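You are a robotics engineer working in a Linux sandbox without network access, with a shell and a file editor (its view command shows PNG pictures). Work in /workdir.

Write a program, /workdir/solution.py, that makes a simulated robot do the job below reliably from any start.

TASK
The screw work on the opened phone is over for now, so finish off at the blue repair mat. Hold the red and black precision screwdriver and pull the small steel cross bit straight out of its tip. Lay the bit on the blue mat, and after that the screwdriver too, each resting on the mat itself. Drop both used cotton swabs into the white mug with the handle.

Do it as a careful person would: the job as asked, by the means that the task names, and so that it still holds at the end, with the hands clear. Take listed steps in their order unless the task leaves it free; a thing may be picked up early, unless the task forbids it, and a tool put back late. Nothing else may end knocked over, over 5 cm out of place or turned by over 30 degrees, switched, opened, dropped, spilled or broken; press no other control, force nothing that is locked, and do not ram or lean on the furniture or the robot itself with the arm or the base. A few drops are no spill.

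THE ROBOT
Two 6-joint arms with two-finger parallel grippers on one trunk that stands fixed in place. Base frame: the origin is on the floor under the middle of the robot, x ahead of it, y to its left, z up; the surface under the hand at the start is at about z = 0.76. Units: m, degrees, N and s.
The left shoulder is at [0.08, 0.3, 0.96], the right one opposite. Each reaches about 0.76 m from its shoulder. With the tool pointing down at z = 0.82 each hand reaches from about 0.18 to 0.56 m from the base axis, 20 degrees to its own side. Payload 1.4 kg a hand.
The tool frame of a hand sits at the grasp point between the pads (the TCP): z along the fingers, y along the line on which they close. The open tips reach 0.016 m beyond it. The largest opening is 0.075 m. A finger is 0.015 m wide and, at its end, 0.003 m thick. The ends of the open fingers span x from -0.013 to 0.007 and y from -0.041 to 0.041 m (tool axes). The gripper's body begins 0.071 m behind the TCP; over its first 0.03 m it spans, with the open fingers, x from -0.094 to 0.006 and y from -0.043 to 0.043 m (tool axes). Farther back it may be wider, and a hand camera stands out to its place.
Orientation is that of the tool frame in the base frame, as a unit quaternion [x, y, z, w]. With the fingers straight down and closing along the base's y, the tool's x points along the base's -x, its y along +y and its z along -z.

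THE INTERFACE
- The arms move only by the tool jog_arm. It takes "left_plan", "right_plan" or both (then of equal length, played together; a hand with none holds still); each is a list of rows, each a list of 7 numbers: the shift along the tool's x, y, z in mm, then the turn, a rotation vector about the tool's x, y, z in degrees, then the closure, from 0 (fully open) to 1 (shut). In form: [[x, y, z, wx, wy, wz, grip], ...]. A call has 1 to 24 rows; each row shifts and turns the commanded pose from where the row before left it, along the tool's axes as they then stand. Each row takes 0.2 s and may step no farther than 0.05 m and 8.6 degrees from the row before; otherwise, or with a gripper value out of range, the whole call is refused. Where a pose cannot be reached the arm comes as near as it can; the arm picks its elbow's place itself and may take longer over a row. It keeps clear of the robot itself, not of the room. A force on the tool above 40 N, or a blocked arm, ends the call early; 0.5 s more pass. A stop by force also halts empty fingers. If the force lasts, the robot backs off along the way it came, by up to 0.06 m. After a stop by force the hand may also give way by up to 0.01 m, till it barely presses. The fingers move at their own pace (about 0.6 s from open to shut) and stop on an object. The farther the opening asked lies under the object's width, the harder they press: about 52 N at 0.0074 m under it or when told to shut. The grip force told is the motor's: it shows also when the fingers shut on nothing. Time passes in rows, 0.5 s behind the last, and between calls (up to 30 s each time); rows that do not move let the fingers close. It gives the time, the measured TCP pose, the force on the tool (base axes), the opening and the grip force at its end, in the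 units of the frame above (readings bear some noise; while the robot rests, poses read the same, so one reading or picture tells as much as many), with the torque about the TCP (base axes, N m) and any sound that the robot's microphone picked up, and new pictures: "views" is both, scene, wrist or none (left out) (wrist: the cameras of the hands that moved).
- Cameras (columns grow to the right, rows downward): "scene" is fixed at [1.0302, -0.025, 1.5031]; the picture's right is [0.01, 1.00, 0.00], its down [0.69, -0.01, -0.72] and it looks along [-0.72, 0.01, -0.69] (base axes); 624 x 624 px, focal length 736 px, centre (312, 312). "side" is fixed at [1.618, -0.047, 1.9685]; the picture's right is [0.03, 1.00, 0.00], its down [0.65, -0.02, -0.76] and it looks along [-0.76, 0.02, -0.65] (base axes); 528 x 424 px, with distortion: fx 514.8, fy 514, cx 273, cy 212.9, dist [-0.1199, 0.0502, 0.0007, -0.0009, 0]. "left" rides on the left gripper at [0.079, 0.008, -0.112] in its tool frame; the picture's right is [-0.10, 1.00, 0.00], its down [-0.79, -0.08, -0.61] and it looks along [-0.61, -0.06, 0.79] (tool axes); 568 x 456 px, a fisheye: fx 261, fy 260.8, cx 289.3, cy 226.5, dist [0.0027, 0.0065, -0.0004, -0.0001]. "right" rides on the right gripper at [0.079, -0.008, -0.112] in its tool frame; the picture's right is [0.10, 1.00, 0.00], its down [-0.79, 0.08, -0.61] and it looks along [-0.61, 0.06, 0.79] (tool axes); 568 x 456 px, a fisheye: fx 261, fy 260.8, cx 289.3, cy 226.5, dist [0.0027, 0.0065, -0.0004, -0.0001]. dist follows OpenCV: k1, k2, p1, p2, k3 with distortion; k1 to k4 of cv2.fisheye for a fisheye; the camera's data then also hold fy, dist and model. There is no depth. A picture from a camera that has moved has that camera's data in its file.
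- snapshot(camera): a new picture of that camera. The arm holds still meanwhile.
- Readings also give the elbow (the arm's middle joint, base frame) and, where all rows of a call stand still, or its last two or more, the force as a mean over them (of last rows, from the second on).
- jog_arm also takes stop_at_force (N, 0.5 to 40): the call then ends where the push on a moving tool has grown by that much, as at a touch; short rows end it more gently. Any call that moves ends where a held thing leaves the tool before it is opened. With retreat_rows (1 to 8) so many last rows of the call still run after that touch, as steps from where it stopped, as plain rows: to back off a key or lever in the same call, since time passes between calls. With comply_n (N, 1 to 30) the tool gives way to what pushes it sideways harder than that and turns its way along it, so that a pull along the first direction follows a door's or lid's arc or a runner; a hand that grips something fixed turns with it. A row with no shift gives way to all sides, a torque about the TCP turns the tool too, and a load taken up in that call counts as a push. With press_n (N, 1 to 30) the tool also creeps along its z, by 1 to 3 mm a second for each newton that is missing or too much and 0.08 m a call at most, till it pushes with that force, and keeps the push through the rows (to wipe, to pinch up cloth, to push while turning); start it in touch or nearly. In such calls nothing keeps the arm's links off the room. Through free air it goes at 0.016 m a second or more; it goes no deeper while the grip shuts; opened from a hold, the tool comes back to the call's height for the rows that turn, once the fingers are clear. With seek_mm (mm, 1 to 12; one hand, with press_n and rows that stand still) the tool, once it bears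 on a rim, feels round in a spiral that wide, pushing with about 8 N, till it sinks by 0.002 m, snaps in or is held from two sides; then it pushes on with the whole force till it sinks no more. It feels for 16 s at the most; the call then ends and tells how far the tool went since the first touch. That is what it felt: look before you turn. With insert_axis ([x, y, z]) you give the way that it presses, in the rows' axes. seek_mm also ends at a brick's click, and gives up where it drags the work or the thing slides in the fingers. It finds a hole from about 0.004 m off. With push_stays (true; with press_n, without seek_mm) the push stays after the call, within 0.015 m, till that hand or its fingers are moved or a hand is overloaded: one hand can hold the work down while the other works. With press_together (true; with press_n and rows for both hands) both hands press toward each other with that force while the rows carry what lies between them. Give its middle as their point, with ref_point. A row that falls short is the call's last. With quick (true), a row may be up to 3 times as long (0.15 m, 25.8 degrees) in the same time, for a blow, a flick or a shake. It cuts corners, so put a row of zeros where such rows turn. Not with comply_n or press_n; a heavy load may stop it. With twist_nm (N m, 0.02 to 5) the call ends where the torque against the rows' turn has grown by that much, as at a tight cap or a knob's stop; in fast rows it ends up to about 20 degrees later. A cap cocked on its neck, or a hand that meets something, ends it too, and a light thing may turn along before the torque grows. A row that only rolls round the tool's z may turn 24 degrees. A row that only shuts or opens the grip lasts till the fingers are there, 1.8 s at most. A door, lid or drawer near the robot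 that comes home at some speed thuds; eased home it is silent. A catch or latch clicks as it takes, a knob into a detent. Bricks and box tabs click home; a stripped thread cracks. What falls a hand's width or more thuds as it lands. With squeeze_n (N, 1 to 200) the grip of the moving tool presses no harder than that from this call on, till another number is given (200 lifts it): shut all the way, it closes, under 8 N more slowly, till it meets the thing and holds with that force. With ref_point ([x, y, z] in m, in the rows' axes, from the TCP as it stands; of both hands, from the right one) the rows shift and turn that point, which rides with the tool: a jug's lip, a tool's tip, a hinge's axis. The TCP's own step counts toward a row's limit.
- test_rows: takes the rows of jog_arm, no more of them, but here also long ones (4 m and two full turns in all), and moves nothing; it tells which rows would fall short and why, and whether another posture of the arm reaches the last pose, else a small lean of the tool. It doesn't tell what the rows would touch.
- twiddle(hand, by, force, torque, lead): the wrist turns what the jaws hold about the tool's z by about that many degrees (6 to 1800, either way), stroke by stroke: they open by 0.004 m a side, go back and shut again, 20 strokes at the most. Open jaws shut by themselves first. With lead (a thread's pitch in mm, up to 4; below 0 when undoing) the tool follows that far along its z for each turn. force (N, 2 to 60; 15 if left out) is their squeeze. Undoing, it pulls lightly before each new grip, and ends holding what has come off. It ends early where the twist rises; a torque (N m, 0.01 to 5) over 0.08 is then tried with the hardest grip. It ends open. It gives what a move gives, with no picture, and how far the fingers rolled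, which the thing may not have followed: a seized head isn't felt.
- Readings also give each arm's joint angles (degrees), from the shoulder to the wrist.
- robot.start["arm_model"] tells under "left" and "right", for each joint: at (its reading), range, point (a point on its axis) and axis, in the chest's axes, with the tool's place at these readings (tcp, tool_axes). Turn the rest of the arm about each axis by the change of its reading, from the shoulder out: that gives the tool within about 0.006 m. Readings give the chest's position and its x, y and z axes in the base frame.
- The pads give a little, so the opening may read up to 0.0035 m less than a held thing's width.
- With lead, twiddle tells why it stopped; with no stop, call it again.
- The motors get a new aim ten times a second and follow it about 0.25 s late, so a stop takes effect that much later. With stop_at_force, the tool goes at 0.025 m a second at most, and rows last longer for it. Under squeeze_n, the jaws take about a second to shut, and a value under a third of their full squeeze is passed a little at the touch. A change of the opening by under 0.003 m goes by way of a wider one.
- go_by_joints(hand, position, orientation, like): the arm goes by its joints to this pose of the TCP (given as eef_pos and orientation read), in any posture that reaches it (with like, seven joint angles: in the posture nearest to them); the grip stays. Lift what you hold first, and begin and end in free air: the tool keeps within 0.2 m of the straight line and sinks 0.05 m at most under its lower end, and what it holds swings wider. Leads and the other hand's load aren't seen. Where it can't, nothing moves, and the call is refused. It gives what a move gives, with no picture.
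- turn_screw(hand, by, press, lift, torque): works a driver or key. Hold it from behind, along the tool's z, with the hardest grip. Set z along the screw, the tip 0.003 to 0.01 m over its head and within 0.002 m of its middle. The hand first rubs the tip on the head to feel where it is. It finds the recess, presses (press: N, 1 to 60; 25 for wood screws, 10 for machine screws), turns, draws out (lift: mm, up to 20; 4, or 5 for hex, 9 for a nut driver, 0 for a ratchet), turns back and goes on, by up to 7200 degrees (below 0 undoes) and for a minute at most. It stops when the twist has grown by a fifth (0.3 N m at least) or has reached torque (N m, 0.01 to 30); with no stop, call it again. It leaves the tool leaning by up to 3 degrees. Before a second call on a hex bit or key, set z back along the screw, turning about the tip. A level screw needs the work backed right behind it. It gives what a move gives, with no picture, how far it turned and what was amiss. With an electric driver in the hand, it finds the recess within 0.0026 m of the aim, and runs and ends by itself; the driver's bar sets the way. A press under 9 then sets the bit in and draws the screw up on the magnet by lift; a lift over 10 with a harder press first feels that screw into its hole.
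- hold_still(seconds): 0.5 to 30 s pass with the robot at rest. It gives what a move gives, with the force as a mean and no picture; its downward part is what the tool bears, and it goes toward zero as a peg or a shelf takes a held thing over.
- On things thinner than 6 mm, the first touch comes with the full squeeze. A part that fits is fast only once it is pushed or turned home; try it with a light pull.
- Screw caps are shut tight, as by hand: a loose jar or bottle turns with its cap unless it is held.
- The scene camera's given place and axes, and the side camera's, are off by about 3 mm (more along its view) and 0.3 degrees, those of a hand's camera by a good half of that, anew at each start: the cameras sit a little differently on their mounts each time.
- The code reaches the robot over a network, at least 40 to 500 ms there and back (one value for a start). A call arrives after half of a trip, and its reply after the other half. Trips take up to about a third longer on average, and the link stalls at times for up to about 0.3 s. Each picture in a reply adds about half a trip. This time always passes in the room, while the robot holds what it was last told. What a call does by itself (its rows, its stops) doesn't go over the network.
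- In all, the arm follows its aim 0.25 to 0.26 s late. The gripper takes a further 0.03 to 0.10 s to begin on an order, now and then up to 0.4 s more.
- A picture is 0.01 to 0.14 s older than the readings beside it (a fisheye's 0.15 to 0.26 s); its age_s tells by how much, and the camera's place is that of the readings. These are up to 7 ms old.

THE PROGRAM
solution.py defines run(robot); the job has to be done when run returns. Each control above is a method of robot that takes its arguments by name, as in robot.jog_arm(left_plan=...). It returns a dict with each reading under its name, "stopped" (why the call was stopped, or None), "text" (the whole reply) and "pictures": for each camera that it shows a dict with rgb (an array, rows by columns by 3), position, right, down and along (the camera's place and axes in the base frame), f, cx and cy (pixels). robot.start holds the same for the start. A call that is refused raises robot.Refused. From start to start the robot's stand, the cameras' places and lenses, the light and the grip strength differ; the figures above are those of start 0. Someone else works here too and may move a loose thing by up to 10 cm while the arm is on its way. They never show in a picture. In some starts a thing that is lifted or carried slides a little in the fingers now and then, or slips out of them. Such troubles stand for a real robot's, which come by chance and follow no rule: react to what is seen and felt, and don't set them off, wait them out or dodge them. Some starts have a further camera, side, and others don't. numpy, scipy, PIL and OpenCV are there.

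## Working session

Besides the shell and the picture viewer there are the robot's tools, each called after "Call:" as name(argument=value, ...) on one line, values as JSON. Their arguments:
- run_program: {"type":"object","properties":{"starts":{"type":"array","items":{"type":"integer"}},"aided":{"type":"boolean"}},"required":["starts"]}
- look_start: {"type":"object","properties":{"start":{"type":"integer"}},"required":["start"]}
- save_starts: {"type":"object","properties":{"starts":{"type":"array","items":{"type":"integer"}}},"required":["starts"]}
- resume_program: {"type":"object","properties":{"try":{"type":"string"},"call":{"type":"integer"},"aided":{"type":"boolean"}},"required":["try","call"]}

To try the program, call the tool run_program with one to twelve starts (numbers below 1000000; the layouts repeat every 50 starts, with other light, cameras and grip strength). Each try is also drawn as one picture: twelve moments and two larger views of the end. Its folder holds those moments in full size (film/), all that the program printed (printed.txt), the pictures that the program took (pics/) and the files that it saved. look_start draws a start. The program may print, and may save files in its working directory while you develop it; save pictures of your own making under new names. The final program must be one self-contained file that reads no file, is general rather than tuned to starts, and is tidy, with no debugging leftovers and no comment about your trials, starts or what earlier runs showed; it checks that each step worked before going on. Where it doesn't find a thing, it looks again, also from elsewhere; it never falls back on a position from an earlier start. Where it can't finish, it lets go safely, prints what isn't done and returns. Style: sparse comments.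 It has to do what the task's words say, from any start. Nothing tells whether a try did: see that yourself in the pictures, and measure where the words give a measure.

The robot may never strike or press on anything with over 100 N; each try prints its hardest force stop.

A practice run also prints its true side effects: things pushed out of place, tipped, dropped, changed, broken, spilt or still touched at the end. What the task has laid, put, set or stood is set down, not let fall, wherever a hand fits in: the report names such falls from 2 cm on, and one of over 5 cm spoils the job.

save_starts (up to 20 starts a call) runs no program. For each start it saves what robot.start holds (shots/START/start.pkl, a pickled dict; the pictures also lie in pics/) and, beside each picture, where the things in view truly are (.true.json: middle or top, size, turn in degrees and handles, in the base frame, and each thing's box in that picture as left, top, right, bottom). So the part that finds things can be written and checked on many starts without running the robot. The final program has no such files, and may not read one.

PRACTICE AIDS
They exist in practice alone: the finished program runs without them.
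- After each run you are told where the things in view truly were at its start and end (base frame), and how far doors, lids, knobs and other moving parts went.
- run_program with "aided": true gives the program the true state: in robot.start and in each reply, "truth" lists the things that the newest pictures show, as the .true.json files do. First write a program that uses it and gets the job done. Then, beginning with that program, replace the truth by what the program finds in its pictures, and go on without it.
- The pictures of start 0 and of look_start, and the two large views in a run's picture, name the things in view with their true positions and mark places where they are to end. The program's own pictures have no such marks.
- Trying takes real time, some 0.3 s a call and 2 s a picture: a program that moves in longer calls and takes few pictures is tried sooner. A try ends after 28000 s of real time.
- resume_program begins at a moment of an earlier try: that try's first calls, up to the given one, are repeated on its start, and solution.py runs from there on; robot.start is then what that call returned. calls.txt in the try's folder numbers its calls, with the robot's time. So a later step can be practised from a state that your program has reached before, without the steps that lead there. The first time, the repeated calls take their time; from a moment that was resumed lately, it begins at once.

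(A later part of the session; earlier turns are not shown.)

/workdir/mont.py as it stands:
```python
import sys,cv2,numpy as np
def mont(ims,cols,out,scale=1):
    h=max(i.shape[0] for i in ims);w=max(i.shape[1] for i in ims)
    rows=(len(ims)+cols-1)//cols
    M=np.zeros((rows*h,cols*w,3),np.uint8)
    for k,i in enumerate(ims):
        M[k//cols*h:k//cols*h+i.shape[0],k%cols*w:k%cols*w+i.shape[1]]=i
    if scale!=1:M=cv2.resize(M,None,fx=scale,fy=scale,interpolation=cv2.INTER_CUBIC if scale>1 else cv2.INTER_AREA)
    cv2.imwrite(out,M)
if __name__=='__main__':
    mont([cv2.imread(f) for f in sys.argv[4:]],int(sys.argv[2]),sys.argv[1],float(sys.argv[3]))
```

View /workdir/tmp/m0.png

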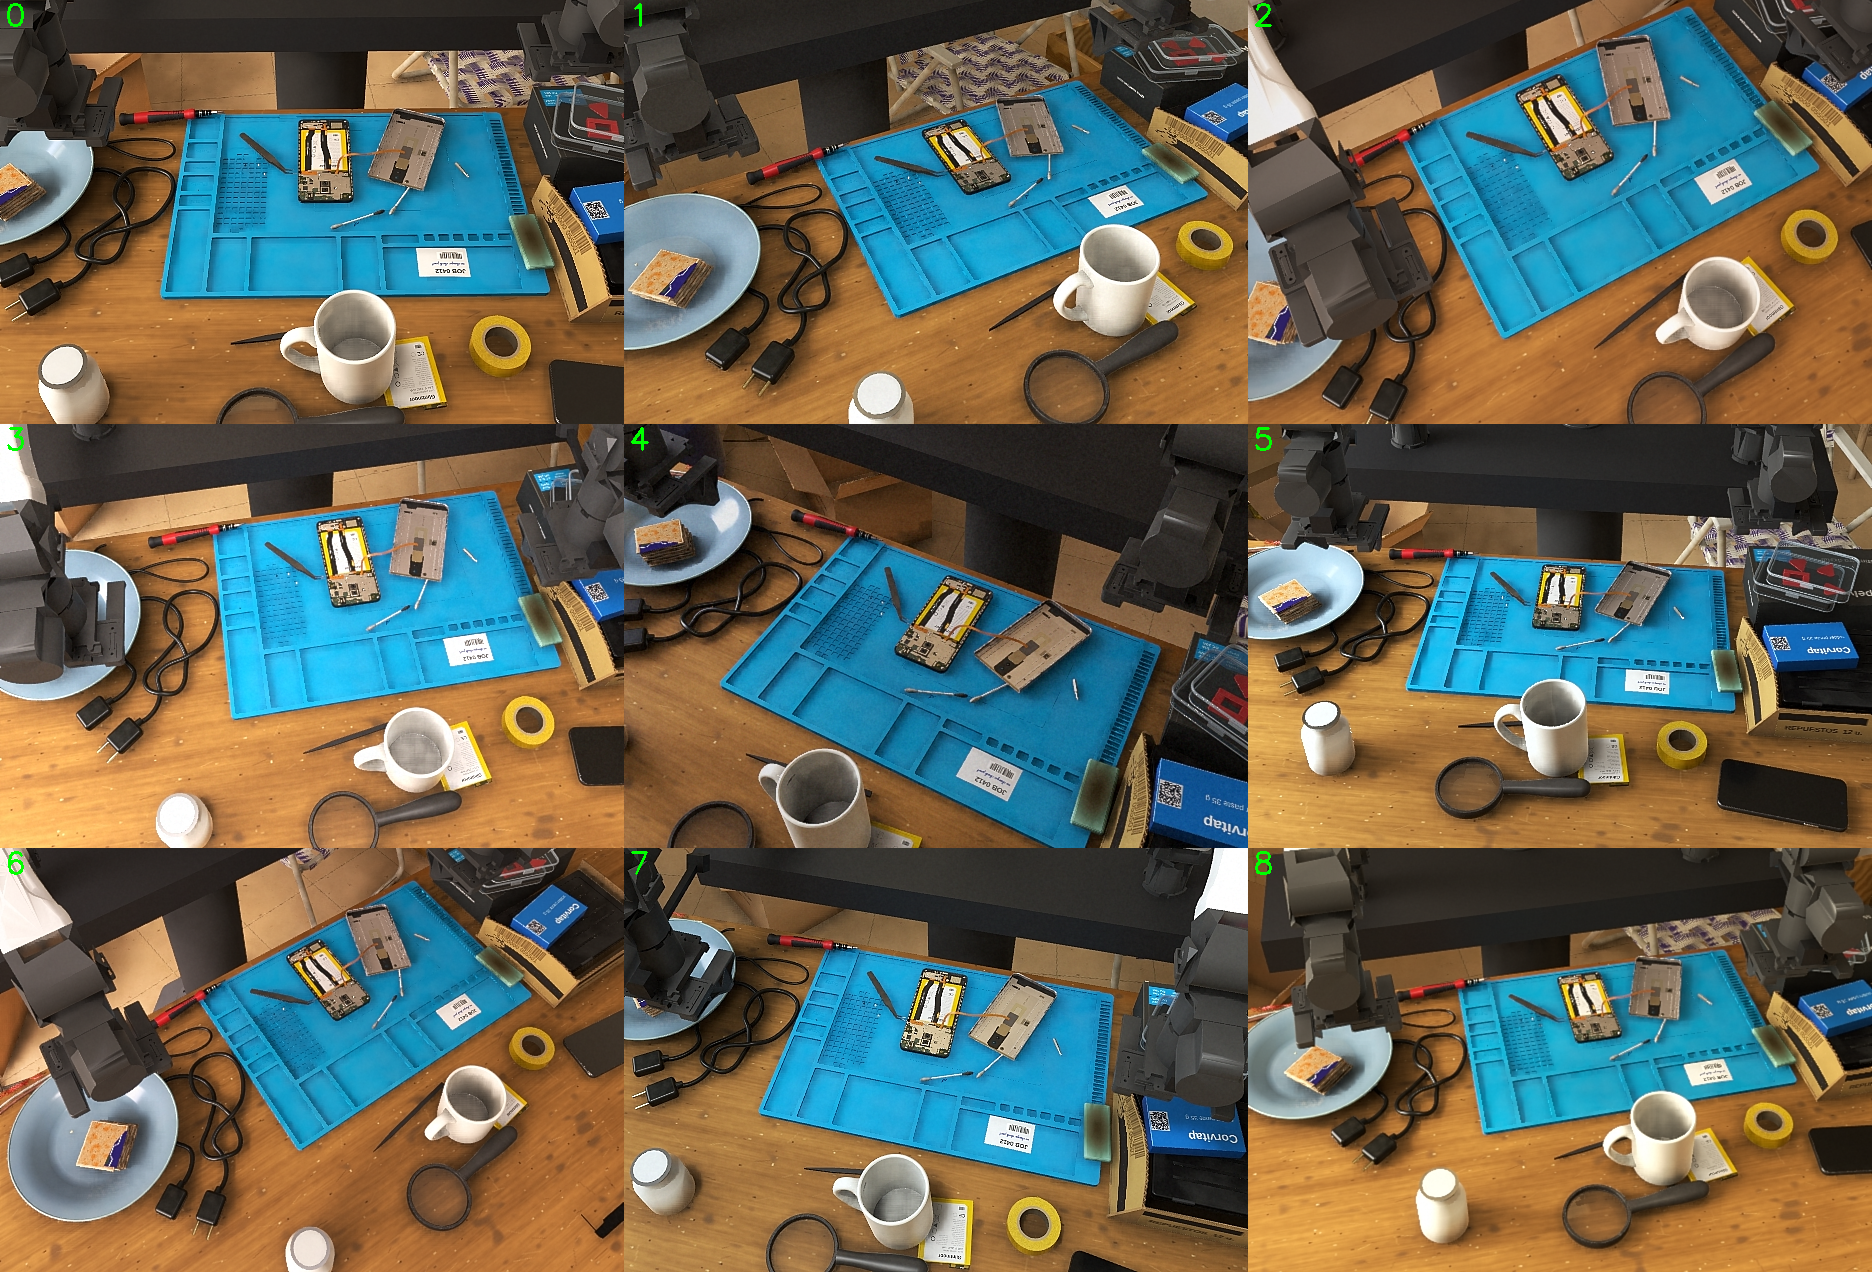

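View /workdir/tmp/m9.png

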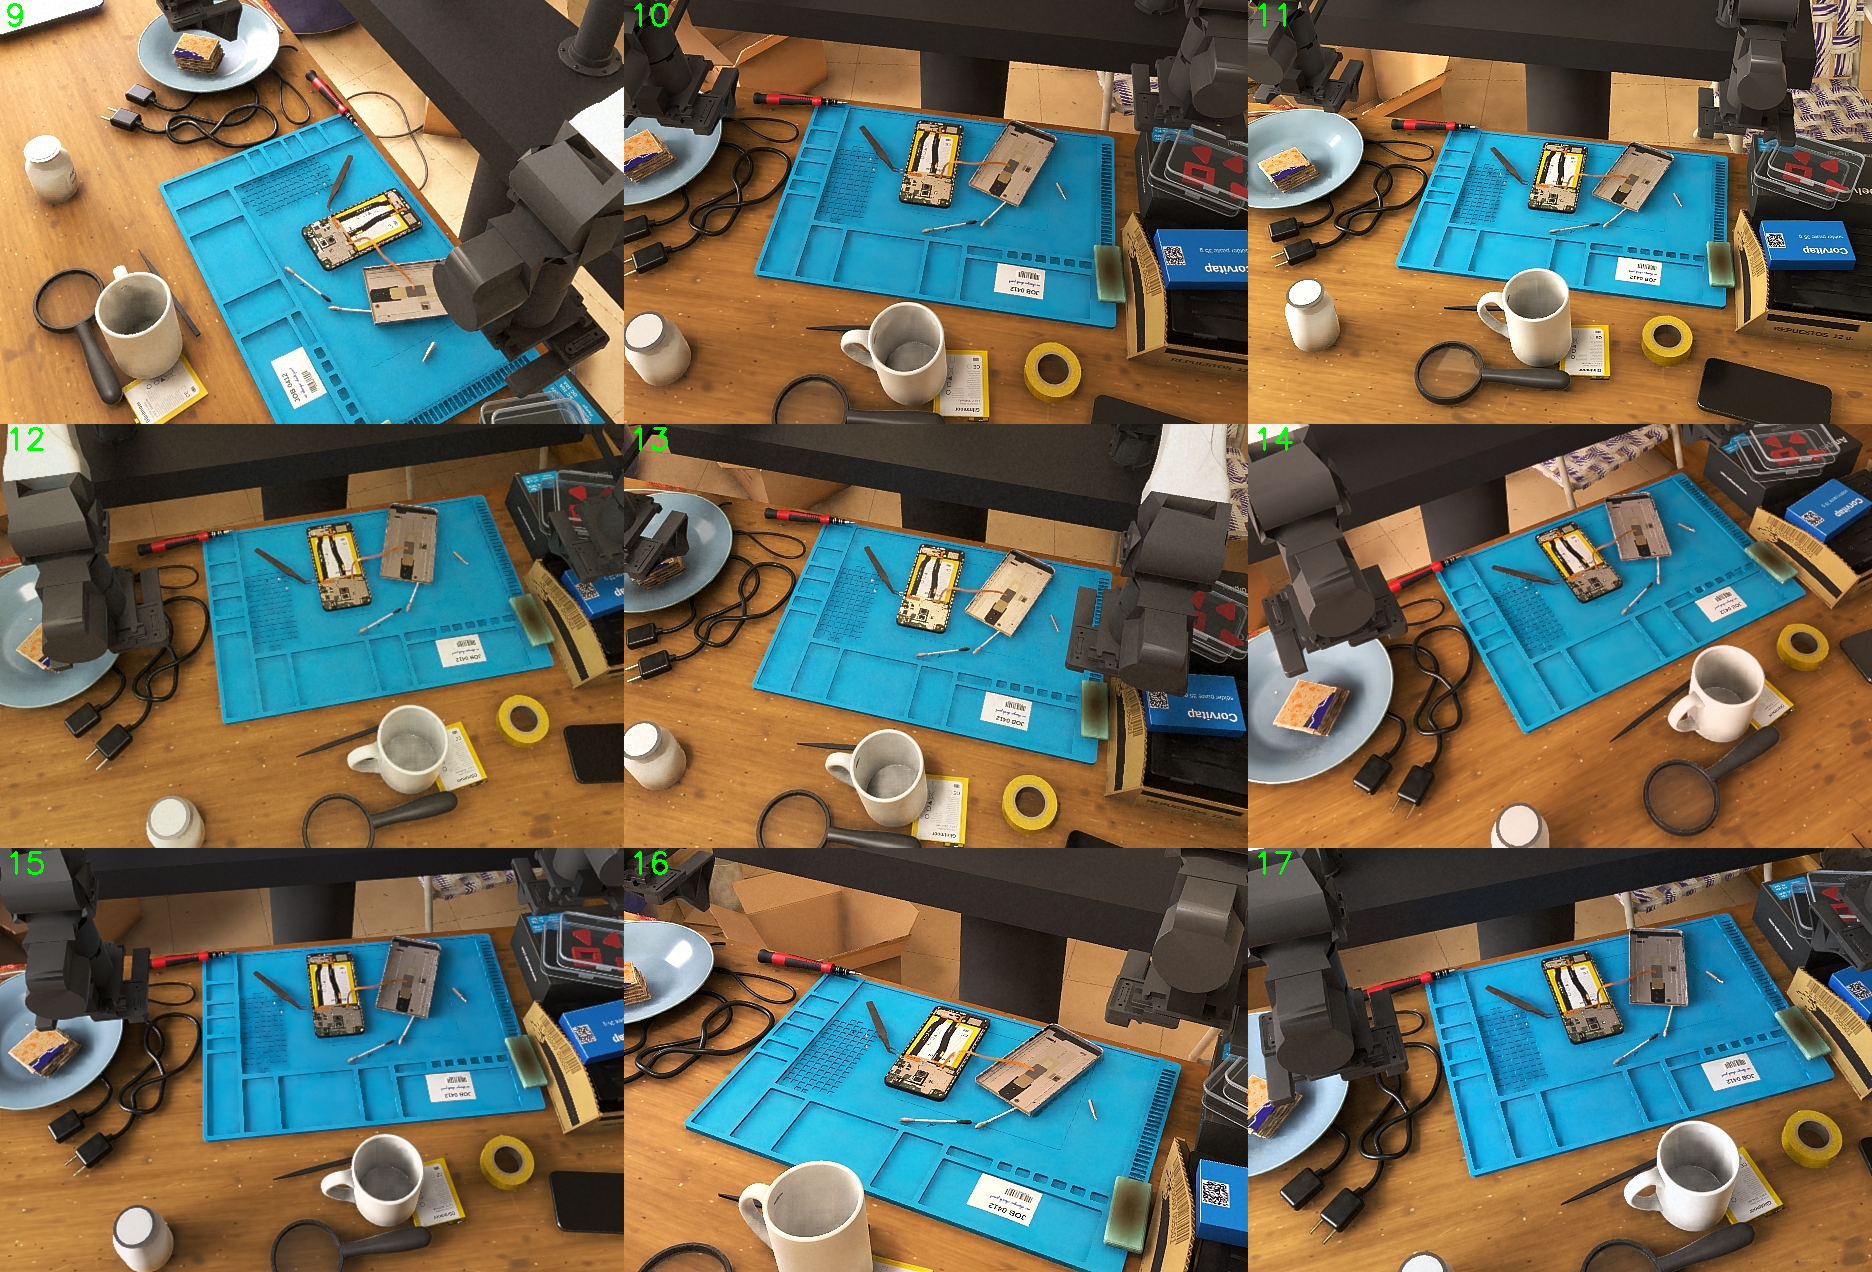

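```bash
cd /workdir; python3 - <<'E'
import json,pickle,glob
import numpy as np
names=set()
for s in range(40):
    T={}
    for f in glob.glob(f'shots/{s}/pics/*.true.json'):
        for t in json.load(open(f))['things']:
            T[(t['name'],tuple(t['centre']))]=t; names.add(t['name'])
    d=pickle.load(open(f'shots/{s}/start.pkl','rb'))
    o=[]
    for k in sorted(T):
        if any(w in k[0] for w in('screwdriver','mat','swab','mug','bit')):
            o.append(f"{k[0].split()[-1][:5]}{list(k[1])}y{T[k].get('yaw'):.0f}")
    print(s,' '.join(o))
    print('      ',d['left_eef_pos'],d['right_eef_pos'],d['chest position'],d['pictures']['scene']['position'],d['pictures']['scene']['f'],d['pictures']['scene']['rgb'].shape,d['pictures']['left']['rgb'].shape,d['pictures']['left']['f'],d['pictures']['left'].get('model'),'side' in d['pictures'])
print(names)
E
python3 - <<'E'
import cv2
from mont import mont
ims=[]
for s,(x,y) in ((0,(110,280)),(16,(120,280)),(4,(150,270)),(9,(270,260))):
    i=cv2.imread(f'/workdir/shots/{s}/pics/000_scene.png')[y:y+80,x:x+140]
    ims.append(i)
mont(ims,2,'/workdir/tmp/a.png',6)
E
```

```text
0 mug[0.658, 0.004, 0.808]y-90 screw[0.277, -0.216, 0.772]y10 mat[0.418, 0.028, 0.763]y-90 swab[0.42, 0.099, 0.765]y147 swab[0.459, 0.037, 0.765]y-69
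       [0.3055, 0.2999, 0.8849] [0.3976, -0.3, 0.8844] [0.0001, 0.0001, 0.9601] [ 1.0302 -0.025   1.5031] 735.6 (624, 624, 3) (456, 568, 3) 261.0 fisheye True
1 mug[0.708, 0.054, 0.808]y-90 screw[0.327, -0.166, 0.772]y10 mat[0.468, 0.078, 0.763]y-90 swab[0.47, 0.149, 0.765]y147 swab[0.509, 0.087, 0.765]y-69
       [0.3995, 0.2989, 0.8852] [0.3984, -0.3019, 0.8846] [-0.0, 0.0001, 0.96] [ 1.0662 -0.3079  1.4028] 691.1 (624, 624, 3) (456, 568, 3) 261.0 fisheye True
2 mug[0.608, 0.004, 0.808]y-90 screw[0.227, -0.216, 0.772]y10 mat[0.368, 0.028, 0.763]y-90 swab[0.37, 0.099, 0.765]y147 swab[0.409, 0.037, 0.765]y-69
       [0.3984, 0.3008, 0.8852] [0.3968, -0.3016, 0.8862] [-0.0, 0.0, 0.96] [ 0.7604 -0.2523  1.6526] 781.2 (624, 624, 3) (456, 568, 3) 261.0 fisheye True
3 mug[0.608, 0.054, 0.808]y-90 screw[0.227, -0.166, 0.772]y10 mat[0.368, 0.078, 0.763]y-90 swab[0.37, 0.149, 0.765]y147 swab[0.409, 0.087, 0.765]y-69
       [0.3954, 0.2998, 0.8895] [0.398, -0.3025, 0.8849] [-0.0003, 0.0, 0.96] [ 0.814  -0.081   1.6455] 683.8 (624, 624, 3) (456, 568, 3) 261.0 fisheye True
4 mug[0.658, 0.054, 0.808]y-90 screw[0.277, -0.166, 0.772]y10 mat[0.418, 0.078, 0.763]y-90 swab[0.42, 0.149, 0.765]y147 swab[0.459, 0.087, 0.765]y-69
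       [0.305, 0.2999, 0.8857] [0.3979, -0.3032, 0.8838] [0.0002, -0.0001, 0.96] [0.923  0.3315 1.5055] 754.4 (624, 624, 3) (456, 568, 3) 261.0 fisheye True
5 mug[0.658, 0.004, 0.808]y-90 screw[0.277, -0.216, 0.772]y10 mat[0.418, 0.028, 0.763]y-90 swab[0.42, 0.099, 0.765]y147 swab[0.459, 0.037, 0.765]y-69
       [0.3067, 0.3024, 0.885] [0.3976, -0.3026, 0.8846] [-0.0002, -0.0001, 0.96] [1.36   0.0989 1.6376] 857.2 (624, 624, 3) (456, 568, 3) 261.0 fisheye True
6 mug[0.708, 0.054, 0.808]y-90 screw[0.327, -0.166, 0.772]y10 mat[0.468, 0.078, 0.763]y-90 swab[0.47, 0.149, 0.765]y147 swab[0.509, 0.087, 0.765]y-69
       [0.3987, 0.2972, 0.8855] [0.399, -0.3027, 0.8846] [-0.0001, -0.0, 0.9601] [ 0.8592 -0.2894  1.6244] 623.3 (624, 624, 3) (456, 568, 3) 261.0 fisheye True
7 mug[0.608, 0.004, 0.808]y-90 screw[0.227, -0.216, 0.772]y10 mat[0.368, 0.028, 0.763]y-90 swab[0.37, 0.099, 0.765]y147 swab[0.409, 0.037, 0.765]y-69
       [0.3972, 0.2997, 0.8849] [0.3993, -0.298, 0.8854] [-0.0001, -0.0001, 0.96] [0.8732 0.1264 1.6036] 692.5 (624, 624, 3) (456, 568, 3) 261.0 fisheye True
8 mug[0.608, 0.054, 0.808]y-90 screw[0.227, -0.166, 0.772]y10 mat[0.368, 0.078, 0.763]y-90 swab[0.37, 0.149, 0.765]y147 swab[0.409, 0.087, 0.765]y-69
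       [0.3983, 0.2994, 0.8852] [0.3937, -0.2999, 0.8844] [-0.0001, -0.0001, 0.9601] [ 1.247  -0.1942  1.6888] 857.2 (624, 624, 3) (456, 568, 3) 261.0 fisheye True
9 mug[0.658, 0.054, 0.808]y-90 screw[0.277, -0.166, 0.772]y10 mat[0.418, 0.078, 0.763]y-90 swab[0.42, 0.149, 0.765]y147 swab[0.459, 0.087, 0.765]y-69
       [0.3068, 0.2996, 0.8851] [0.3966, -0.3003, 0.8844] [0.0, 0.0001, 0.9602] [0.6828 0.5088 1.5639] 732.8 (624, 624, 3) (456, 568, 3) 261.0 fisheye True
10 mug[0.658, 0.004, 0.808]y-90 screw[0.277, -0.216, 0.772]y10 mat[0.418, 0.028, 0.763]y-90 swab[0.42, 0.099, 0.765]y147 swab[0.459, 0.037, 0.765]y-69
       [0.3073, 0.3024, 0.8856] [0.3978, -0.2998, 0.8844] [0.0, 0.0001, 0.96] [0.9705 0.1024 1.5645] 708.6 (624, 624, 3) (456, 568, 3) 261.0 fisheye True
11 mug[0.708, 0.054, 0.808]y-90 screw[0.327, -0.166, 0.772]y10 mat[0.468, 0.078, 0.763]y-90 swab[0.47, 0.149, 0.765]y147 swab[0.509, 0.087, 0.765]y-69
       [0.3963, 0.3026, 0.8847] [0.3979, -0.3035, 0.8827] [0.0002, -0.0001, 0.9601] [1.3578 0.2045 1.6682] 857.2 (624, 624, 3) (456, 568, 3) 261.0 fisheye True
12 mug[0.608, 0.004, 0.808]y-90 screw[0.227, -0.216, 0.772]y10 mat[0.368, 0.028, 0.763]y-90 swab[0.37, 0.099, 0.765]y147 swab[0.409, 0.037, 0.765]y-69
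       [0.3978, 0.302, 0.8847] [0.3972, -0.2993, 0.8861] [0.0002, 0.0003, 0.96] [ 0.8441 -0.1416  1.6246] 693.5 (624, 624, 3) (456, 568, 3) 261.0 fisheye True
13 mug[0.608, 0.054, 0.808]y-90 screw[0.227, -0.166, 0.772]y10 mat[0.368, 0.078, 0.763]y-90 swab[0.37, 0.149, 0.765]y147 swab[0.409, 0.087, 0.765]y-69
       [0.3984, 0.3007, 0.8857] [0.398, -0.3028, 0.8847] [-0.0001, 0.0001, 0.9601] [0.8682 0.1797 1.5802] 678.1 (624, 624, 3) (456, 568, 3) 261.0 fisheye True
14 mug[0.658, 0.054, 0.808]y-90 screw[0.277, -0.166, 0.772]y10 mat[0.418, 0.078, 0.763]y-90 swab[0.42, 0.149, 0.765]y147 swab[0.459, 0.087, 0.765]y-69
       [0.3068, 0.2999, 0.8849] [0.3973, -0.3001, 0.8844] [-0.0, 0.0001, 0.9601] [ 0.9329 -0.2954  1.5173] 678.6 (624, 624, 3) (456, 568, 3) 261.0 fisheye True
15 mug[0.658, 0.004, 0.808]y-90 screw[0.277, -0.216, 0.772]y10 mat[0.418, 0.028, 0.763]y-90 swab[0.42, 0.099, 0.765]y147 swab[0.459, 0.037, 0.765]y-69
       [0.3022, 0.3025, 0.8914] [0.3984, -0.2992, 0.8845] [-0.0001, 0.0, 0.9598] [ 0.9292 -0.0873  1.6062] 691.1 (624, 624, 3) (456, 568, 3) 261.0 fisheye True
16 mug[0.708, 0.054, 0.808]y-90 screw[0.327, -0.166, 0.772]y10 mat[0.468, 0.078, 0.763]y-90 swab[0.47, 0.149, 0.765]y147 swab[0.509, 0.087, 0.765]y-69
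       [0.3998, 0.2997, 0.8863] [0.3994, -0.2995, 0.8849] [-0.0, 0.0, 0.9599] [1.0697 0.3274 1.3857] 833.7 (624, 624, 3) (456, 568, 3) 261.0 fisheye True
17 mug[0.608, 0.004, 0.808]y-90 screw[0.227, -0.216, 0.772]y10 mat[0.368, 0.028, 0.763]y-90 swab[0.37, 0.099, 0.765]y147 swab[0.409, 0.037, 0.765]y-69
       [0.3981, 0.3011, 0.8853] [0.3972, -0.2997, 0.8861] [-0.0001, -0.0, 0.9601] [ 0.9202 -0.2154  1.5303] 756.3 (624, 624, 3) (456, 568, 3) 261.0 fisheye True
18 mug[0.608, 0.054, 0.808]y-90 screw[0.227, -0.166, 0.772]y10 mat[0.368, 0.078, 0.763]y-90 swab[0.37, 0.149, 0.765]y147 swab[0.409, 0.087, 0.765]y-69
       [0.3971, 0.3029, 0.8861] [0.3981, -0.3027, 0.8844] [-0.0, -0.0001, 0.96] [ 0.9221 -0.2171  1.5128] 777.0 (624, 624, 3) (456, 568, 3) 261.0 fisheye True
19 mug[0.658, 0.054, 0.808]y-90 screw[0.277, -0.166, 0.772]y10 mat[0.418, 0.078, 0.763]y-90 swab[0.42, 0.149, 0.765]y147 swab[0.459, 0.087, 0.765]y-69
       [0.3943, 0.3008, 0.8902] [0.3969, -0.2999, 0.8846] [0.0002, -0.0, 0.96] [ 1.2764 -0.3918  1.6302] 857.2 (624, 624, 3) (456, 568, 3) 261.0 fisheye True
20 mug[0.658, 0.004, 0.808]y-90 screw[0.277, -0.216, 0.772]y10 mat[0.418, 0.028, 0.763]y-90 swab[0.42, 0.099, 0.765]y147 swab[0.459, 0.037, 0.765]y-69
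       [0.3977, 0.2996, 0.8935] [0.3979, -0.3008, 0.8798] [0.0, 0.0001, 0.96] [0.6647 0.4991 1.592 ] 731.0 (624, 624, 3) (456, 568, 3) 261.0 fisheye True
21 mug[0.708, 0.054, 0.808]y-90 screw[0.327, -0.166, 0.772]y10 mat[0.468, 0.078, 0.763]y-90 swab[0.47, 0.149, 0.765]y147 swab[0.509, 0.087, 0.765]y-69
       [0.3982, 0.2972, 0.8853] [0.3935, -0.3027, 0.8846] [-0.0001, 0.0001, 0.9601] [ 0.9869 -0.387   1.4499] 628.4 (624, 624, 3) (456, 568, 3) 261.0 fisheye True
22 mug[0.608, 0.004, 0.808]y-90 screw[0.227, -0.216, 0.772]y10 mat[0.368, 0.028, 0.763]y-90 swab[0.37, 0.099, 0.765]y147 swab[0.409, 0.037, 0.765]y-69
       [0.3967, 0.2979, 0.8847] [0.3973, -0.3001, 0.8859] [0.0001, 0.0, 0.9599] [ 0.8389 -0.0955  1.6358] 694.3 (624, 624, 3) (456, 568, 3) 261.0 fisheye True
23 mug[0.608, 0.054, 0.808]y-90 screw[0.227, -0.166, 0.772]y10 mat[0.368, 0.078, 0.763]y-90 swab[0.37, 0.149, 0.765]y147 swab[0.409, 0.087, 0.765]y-69
       [0.3971, 0.2986, 0.8853] [0.3976, -0.2992, 0.8843] [-0.0, 0.0, 0.9599] [-0.0773 -0.4532  1.5663] 637.0 (624, 624, 3) (456, 568, 3) 261.0 fisheye True
24 mug[0.658, 0.054, 0.808]y-90 screw[0.277, -0.166, 0.772]y10 mat[0.418, 0.078, 0.763]y-90 swab[0.42, 0.149, 0.765]y147 swab[0.459, 0.087, 0.765]y-69
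       [0.3077, 0.3002, 0.885] [0.3967, -0.3027, 0.8845] [0.0001, -0.0002, 0.96] [ 1.0405 -0.1636  1.4441] 800.0 (624, 624, 3) (456, 568, 3) 261.0 fisheye True
25 mug[0.708, 0.054, 0.808]y-90 screw[0.327, -0.166, 0.772]y10 mat[0.468, 0.078, 0.763]y-90 swab[0.47, 0.149, 0.765]y147 swab[0.509, 0.087, 0.765]y-69
       [0.398, 0.2987, 0.8861] [0.3976, -0.3029, 0.8846] [-0.0001, -0.0001, 0.96] [ 1.4263 -0.2073  1.562 ] 857.2 (624, 624, 3) (456, 568, 3) 261.0 fisheye True
26 mug[0.608, 0.004, 0.808]y-90 screw[0.227, -0.216, 0.772]y10 mat[0.368, 0.028, 0.763]y-90 swab[0.37, 0.099, 0.765]y147 swab[0.409, 0.037, 0.765]y-69
       [0.397, 0.3001, 0.8847] [0.3981, -0.2996, 0.886] [-0.0001, -0.0002, 0.9602] [ 1.0541 -0.0287  1.392 ] 813.0 (624, 624, 3) (456, 568, 3) 261.0 fisheye True
27 mug[0.608, 0.054, 0.808]y-90 screw[0.227, -0.166, 0.772]y10 mat[0.368, 0.078, 0.763]y-90 swab[0.37, 0.149, 0.765]y147 swab[0.409, 0.087, 0.765]y-69
       [0.3983, 0.3008, 0.8858] [0.3971, -0.3009, 0.8844] [-0.0, 0.0, 0.9599] [ 0.8449 -0.2871  1.5599] 760.6 (624, 624, 3) (456, 568, 3) 261.0 fisheye True
28 mug[0.658, 0.054, 0.808]y-90 screw[0.277, -0.166, 0.772]y10 mat[0.418, 0.078, 0.763]y-90 swab[0.42, 0.149, 0.765]y147 swab[0.459, 0.087, 0.765]y-69
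       [0.3062, 0.2978, 0.8847] [0.3991, -0.3014, 0.8845] [0.0001, 0.0001, 0.9598] [0.9739 0.5138 1.8585] 857.2 (624, 624, 3) (456, 568, 3) 261.0 fisheye True
29 mug[0.708, 0.054, 0.808]y-90 screw[0.327, -0.166, 0.772]y10 mat[0.468, 0.078, 0.763]y-90 swab[0.47, 0.149, 0.765]y147 swab[0.509, 0.087, 0.765]y-69
       [0.3977, 0.2983, 0.887] [0.397, -0.2997, 0.8843] [-0.0001, -0.0001, 0.9599] [0.8677 0.7276 1.8005] 857.2 (624, 624, 3) (456, 568, 3) 261.0 fisheye True
30 mug[0.608, 0.004, 0.808]y-90 screw[0.227, -0.216, 0.772]y10 mat[0.368, 0.028, 0.763]y-90 swab[0.37, 0.099, 0.765]y147 swab[0.409, 0.037, 0.765]y-69
       [0.3968, 0.2988, 0.8865] [0.3984, -0.3029, 0.8887] [-0.0, 0.0, 0.9598] [0.7066 0.3016 1.6632] 753.2 (624, 624, 3) (456, 568, 3) 261.0 fisheye True
31 mug[0.608, 0.054, 0.808]y-90 screw[0.227, -0.166, 0.772]y10 mat[0.368, 0.078, 0.763]y-90 swab[0.37, 0.149, 0.765]y147 swab[0.409, 0.087, 0.765]y-69
       [0.3937, 0.2987, 0.8922] [0.398, -0.3029, 0.8846] [-0.0001, 0.0001, 0.9599] [0.8375 0.3984 1.497 ] 799.0 (624, 624, 3) (456, 568, 3) 261.0 fisheye True
32 mug[0.658, 0.054, 0.808]y-90 screw[0.277, -0.166, 0.772]y10 mat[0.418, 0.078, 0.763]y-90 swab[0.42, 0.149, 0.765]y147 swab[0.459, 0.087, 0.765]y-69
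       [0.3065, 0.2999, 0.8851] [0.3976, -0.3, 0.8844] [-0.0, -0.0001, 0.9601] [ 0.9032 -0.0357  1.6183] 672.9 (624, 624, 3) (456, 568, 3) 261.0 fisheye True
33 mug[0.608, 0.004, 0.808]y-90 screw[0.227, -0.216, 0.772]y10 mat[0.368, 0.028, 0.763]y-90 swab[0.37, 0.099, 0.765]y147 swab[0.409, 0.037, 0.765]y-69
       [0.3977, 0.3021, 0.8847] [0.3982, -0.2998, 0.8861] [-0.0001, -0.0002, 0.96] [0.9694 0.1372 1.4992] 749.5 (624, 624, 3) (456, 568, 3) 261.0 fisheye True
34 mug[0.608, 0.054, 0.808]y-90 screw[0.227, -0.166, 0.772]y10 mat[0.368, 0.078, 0.763]y-90 swab[0.37, 0.149, 0.765]y147 swab[0.409, 0.087, 0.765]y-69
       [0.3981, 0.3002, 0.8865] [0.3986, -0.3029, 0.8849] [-0.0001, -0.0001, 0.9601] [0.7767 0.3953 1.5549] 762.4 (624, 624, 3) (456, 568, 3) 261.0 fisheye True
35 mug[0.658, 0.054, 0.808]y-90 screw[0.277, -0.166, 0.772]y10 mat[0.418, 0.078, 0.763]y-90 swab[0.42, 0.149, 0.765]y147 swab[0.459, 0.087, 0.765]y-69
       [0.3087, 0.2991, 0.8851] [0.3977, -0.3028, 0.8845] [-0.0, -0.0001, 0.9599] [ 0.9039 -0.0516  1.6153] 684.0 (624, 624, 3) (456, 568, 3) 261.0 fisheye True
36 mug[0.608, 0.004, 0.808]y-90 screw[0.227, -0.216, 0.772]y10 mat[0.368, 0.028, 0.763]y-90 swab[0.37, 0.099, 0.765]y147 swab[0.409, 0.037, 0.765]y-69
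       [0.3975, 0.2983, 0.8848] [0.3967, -0.2997, 0.886] [0.0001, -0.0001, 0.9599] [1.3658 0.1039 1.5422] 857.2 (624, 624, 3) (456, 568, 3) 261.0 fisheye True
37 mug[0.608, 0.054, 0.808]y-90 screw[0.227, -0.166, 0.772]y10 mat[0.368, 0.078, 0.763]y-90 swab[0.37, 0.149, 0.765]y147 swab[0.409, 0.087, 0.765]y-69
       [0.399, 0.3008, 0.8862] [0.3996, -0.3027, 0.8846] [0.0001, -0.0001, 0.9599] [ 0.8992 -0.1573  1.5569] 745.0 (624, 624, 3) (456, 568, 3) 261.0 fisheye True
38 mug[0.658, 0.054, 0.808]y-90 screw[0.277, -0.166, 0.772]y10 mat[0.418, 0.078, 0.763]y-90 swab[0.42, 0.149, 0.765]y147 swab[0.459, 0.087, 0.765]y-69
       [0.3073, 0.3021, 0.8854] [0.3979, -0.303, 0.8847] [0.0001, 0.0, 0.9599] [ 0.8817 -0.1953  1.6062] 755.9 (624, 624, 3) (456, 568, 3) 261.0 fisheye True
39 mug[0.608, 0.054, 0.808]y-90 screw[0.227, -0.166, 0.772]y10 mat[0.368, 0.078, 0.763]y-90 swab[0.37, 0.149, 0.765]y147 swab[0.409, 0.087, 0.765]y-69
       [0.3967, 0.2997, 0.8853] [0.3978, -0.2997, 0.8846] [-0.0, -0.0002, 0.96] [0.885  0.2295 1.5489] 715.1 (624, 624, 3) (456, 568, 3) 261.0 fisheye True
{'foam pad case', 'black foam pad', 'solder paste box', 'plastic spacer frame', 'cracker', 'silicone repair mat', 'wrapper scrap', 'foam pad case lid', 'pry pick case lid', 'scouring pad', 'precision screwdriver', 'multimeter box lid', 'thin black cable', 'pry pick', 'mug', 'black extension lead', 'pry pick case', 'used cotton swab', 'plate'}
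```

View /workdir/tmp/a.png

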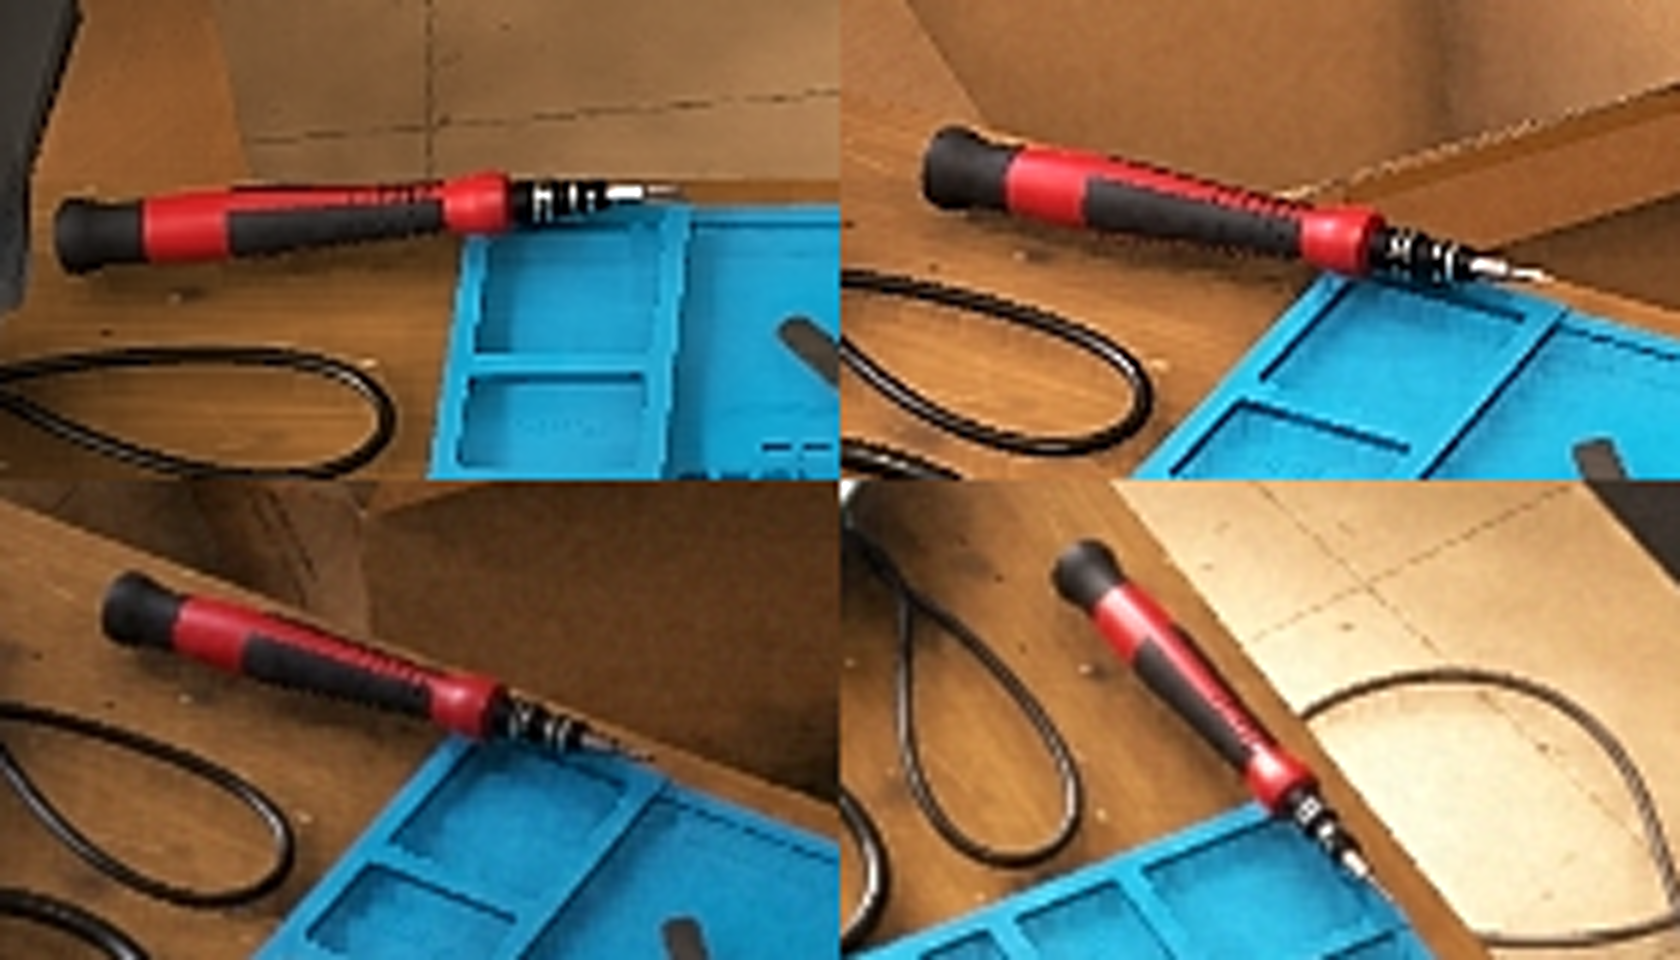

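```bash
cd /workdir; python3 - <<'E'
import cv2
from mont import mont
ims=[]
for s in (19,20,21,23,25,26,28,29,30,31,34,36):
    i=cv2.imread(f'shots/{s}/pics/000_scene.png').copy()
    cv2.putText(i,str(s),(5,25),0,1,(0,255,0),2); ims.append(i)
mont(ims,4,f'tmp/m0.png',0.8)
ims=[]
for s,(x,y) in ((0,(300,340)),(16,(270,390)),(4,(270,400)),(9,(270,440))):
    i=cv2.imread(f'/workdir/shots/{s}/pics/000_scene.png')[y:y+130,x:x+210]
    ims.append(i)
mont(ims,2,'/workdir/tmp/a.png',4)
mont([cv2.imread(f'/workdir/shots/{s}/pics/000_{c}.png') for s in (0,1) for c in ('left','right')],2,'tmp/b.png',1.6)
E
```

```text
(no output)
```

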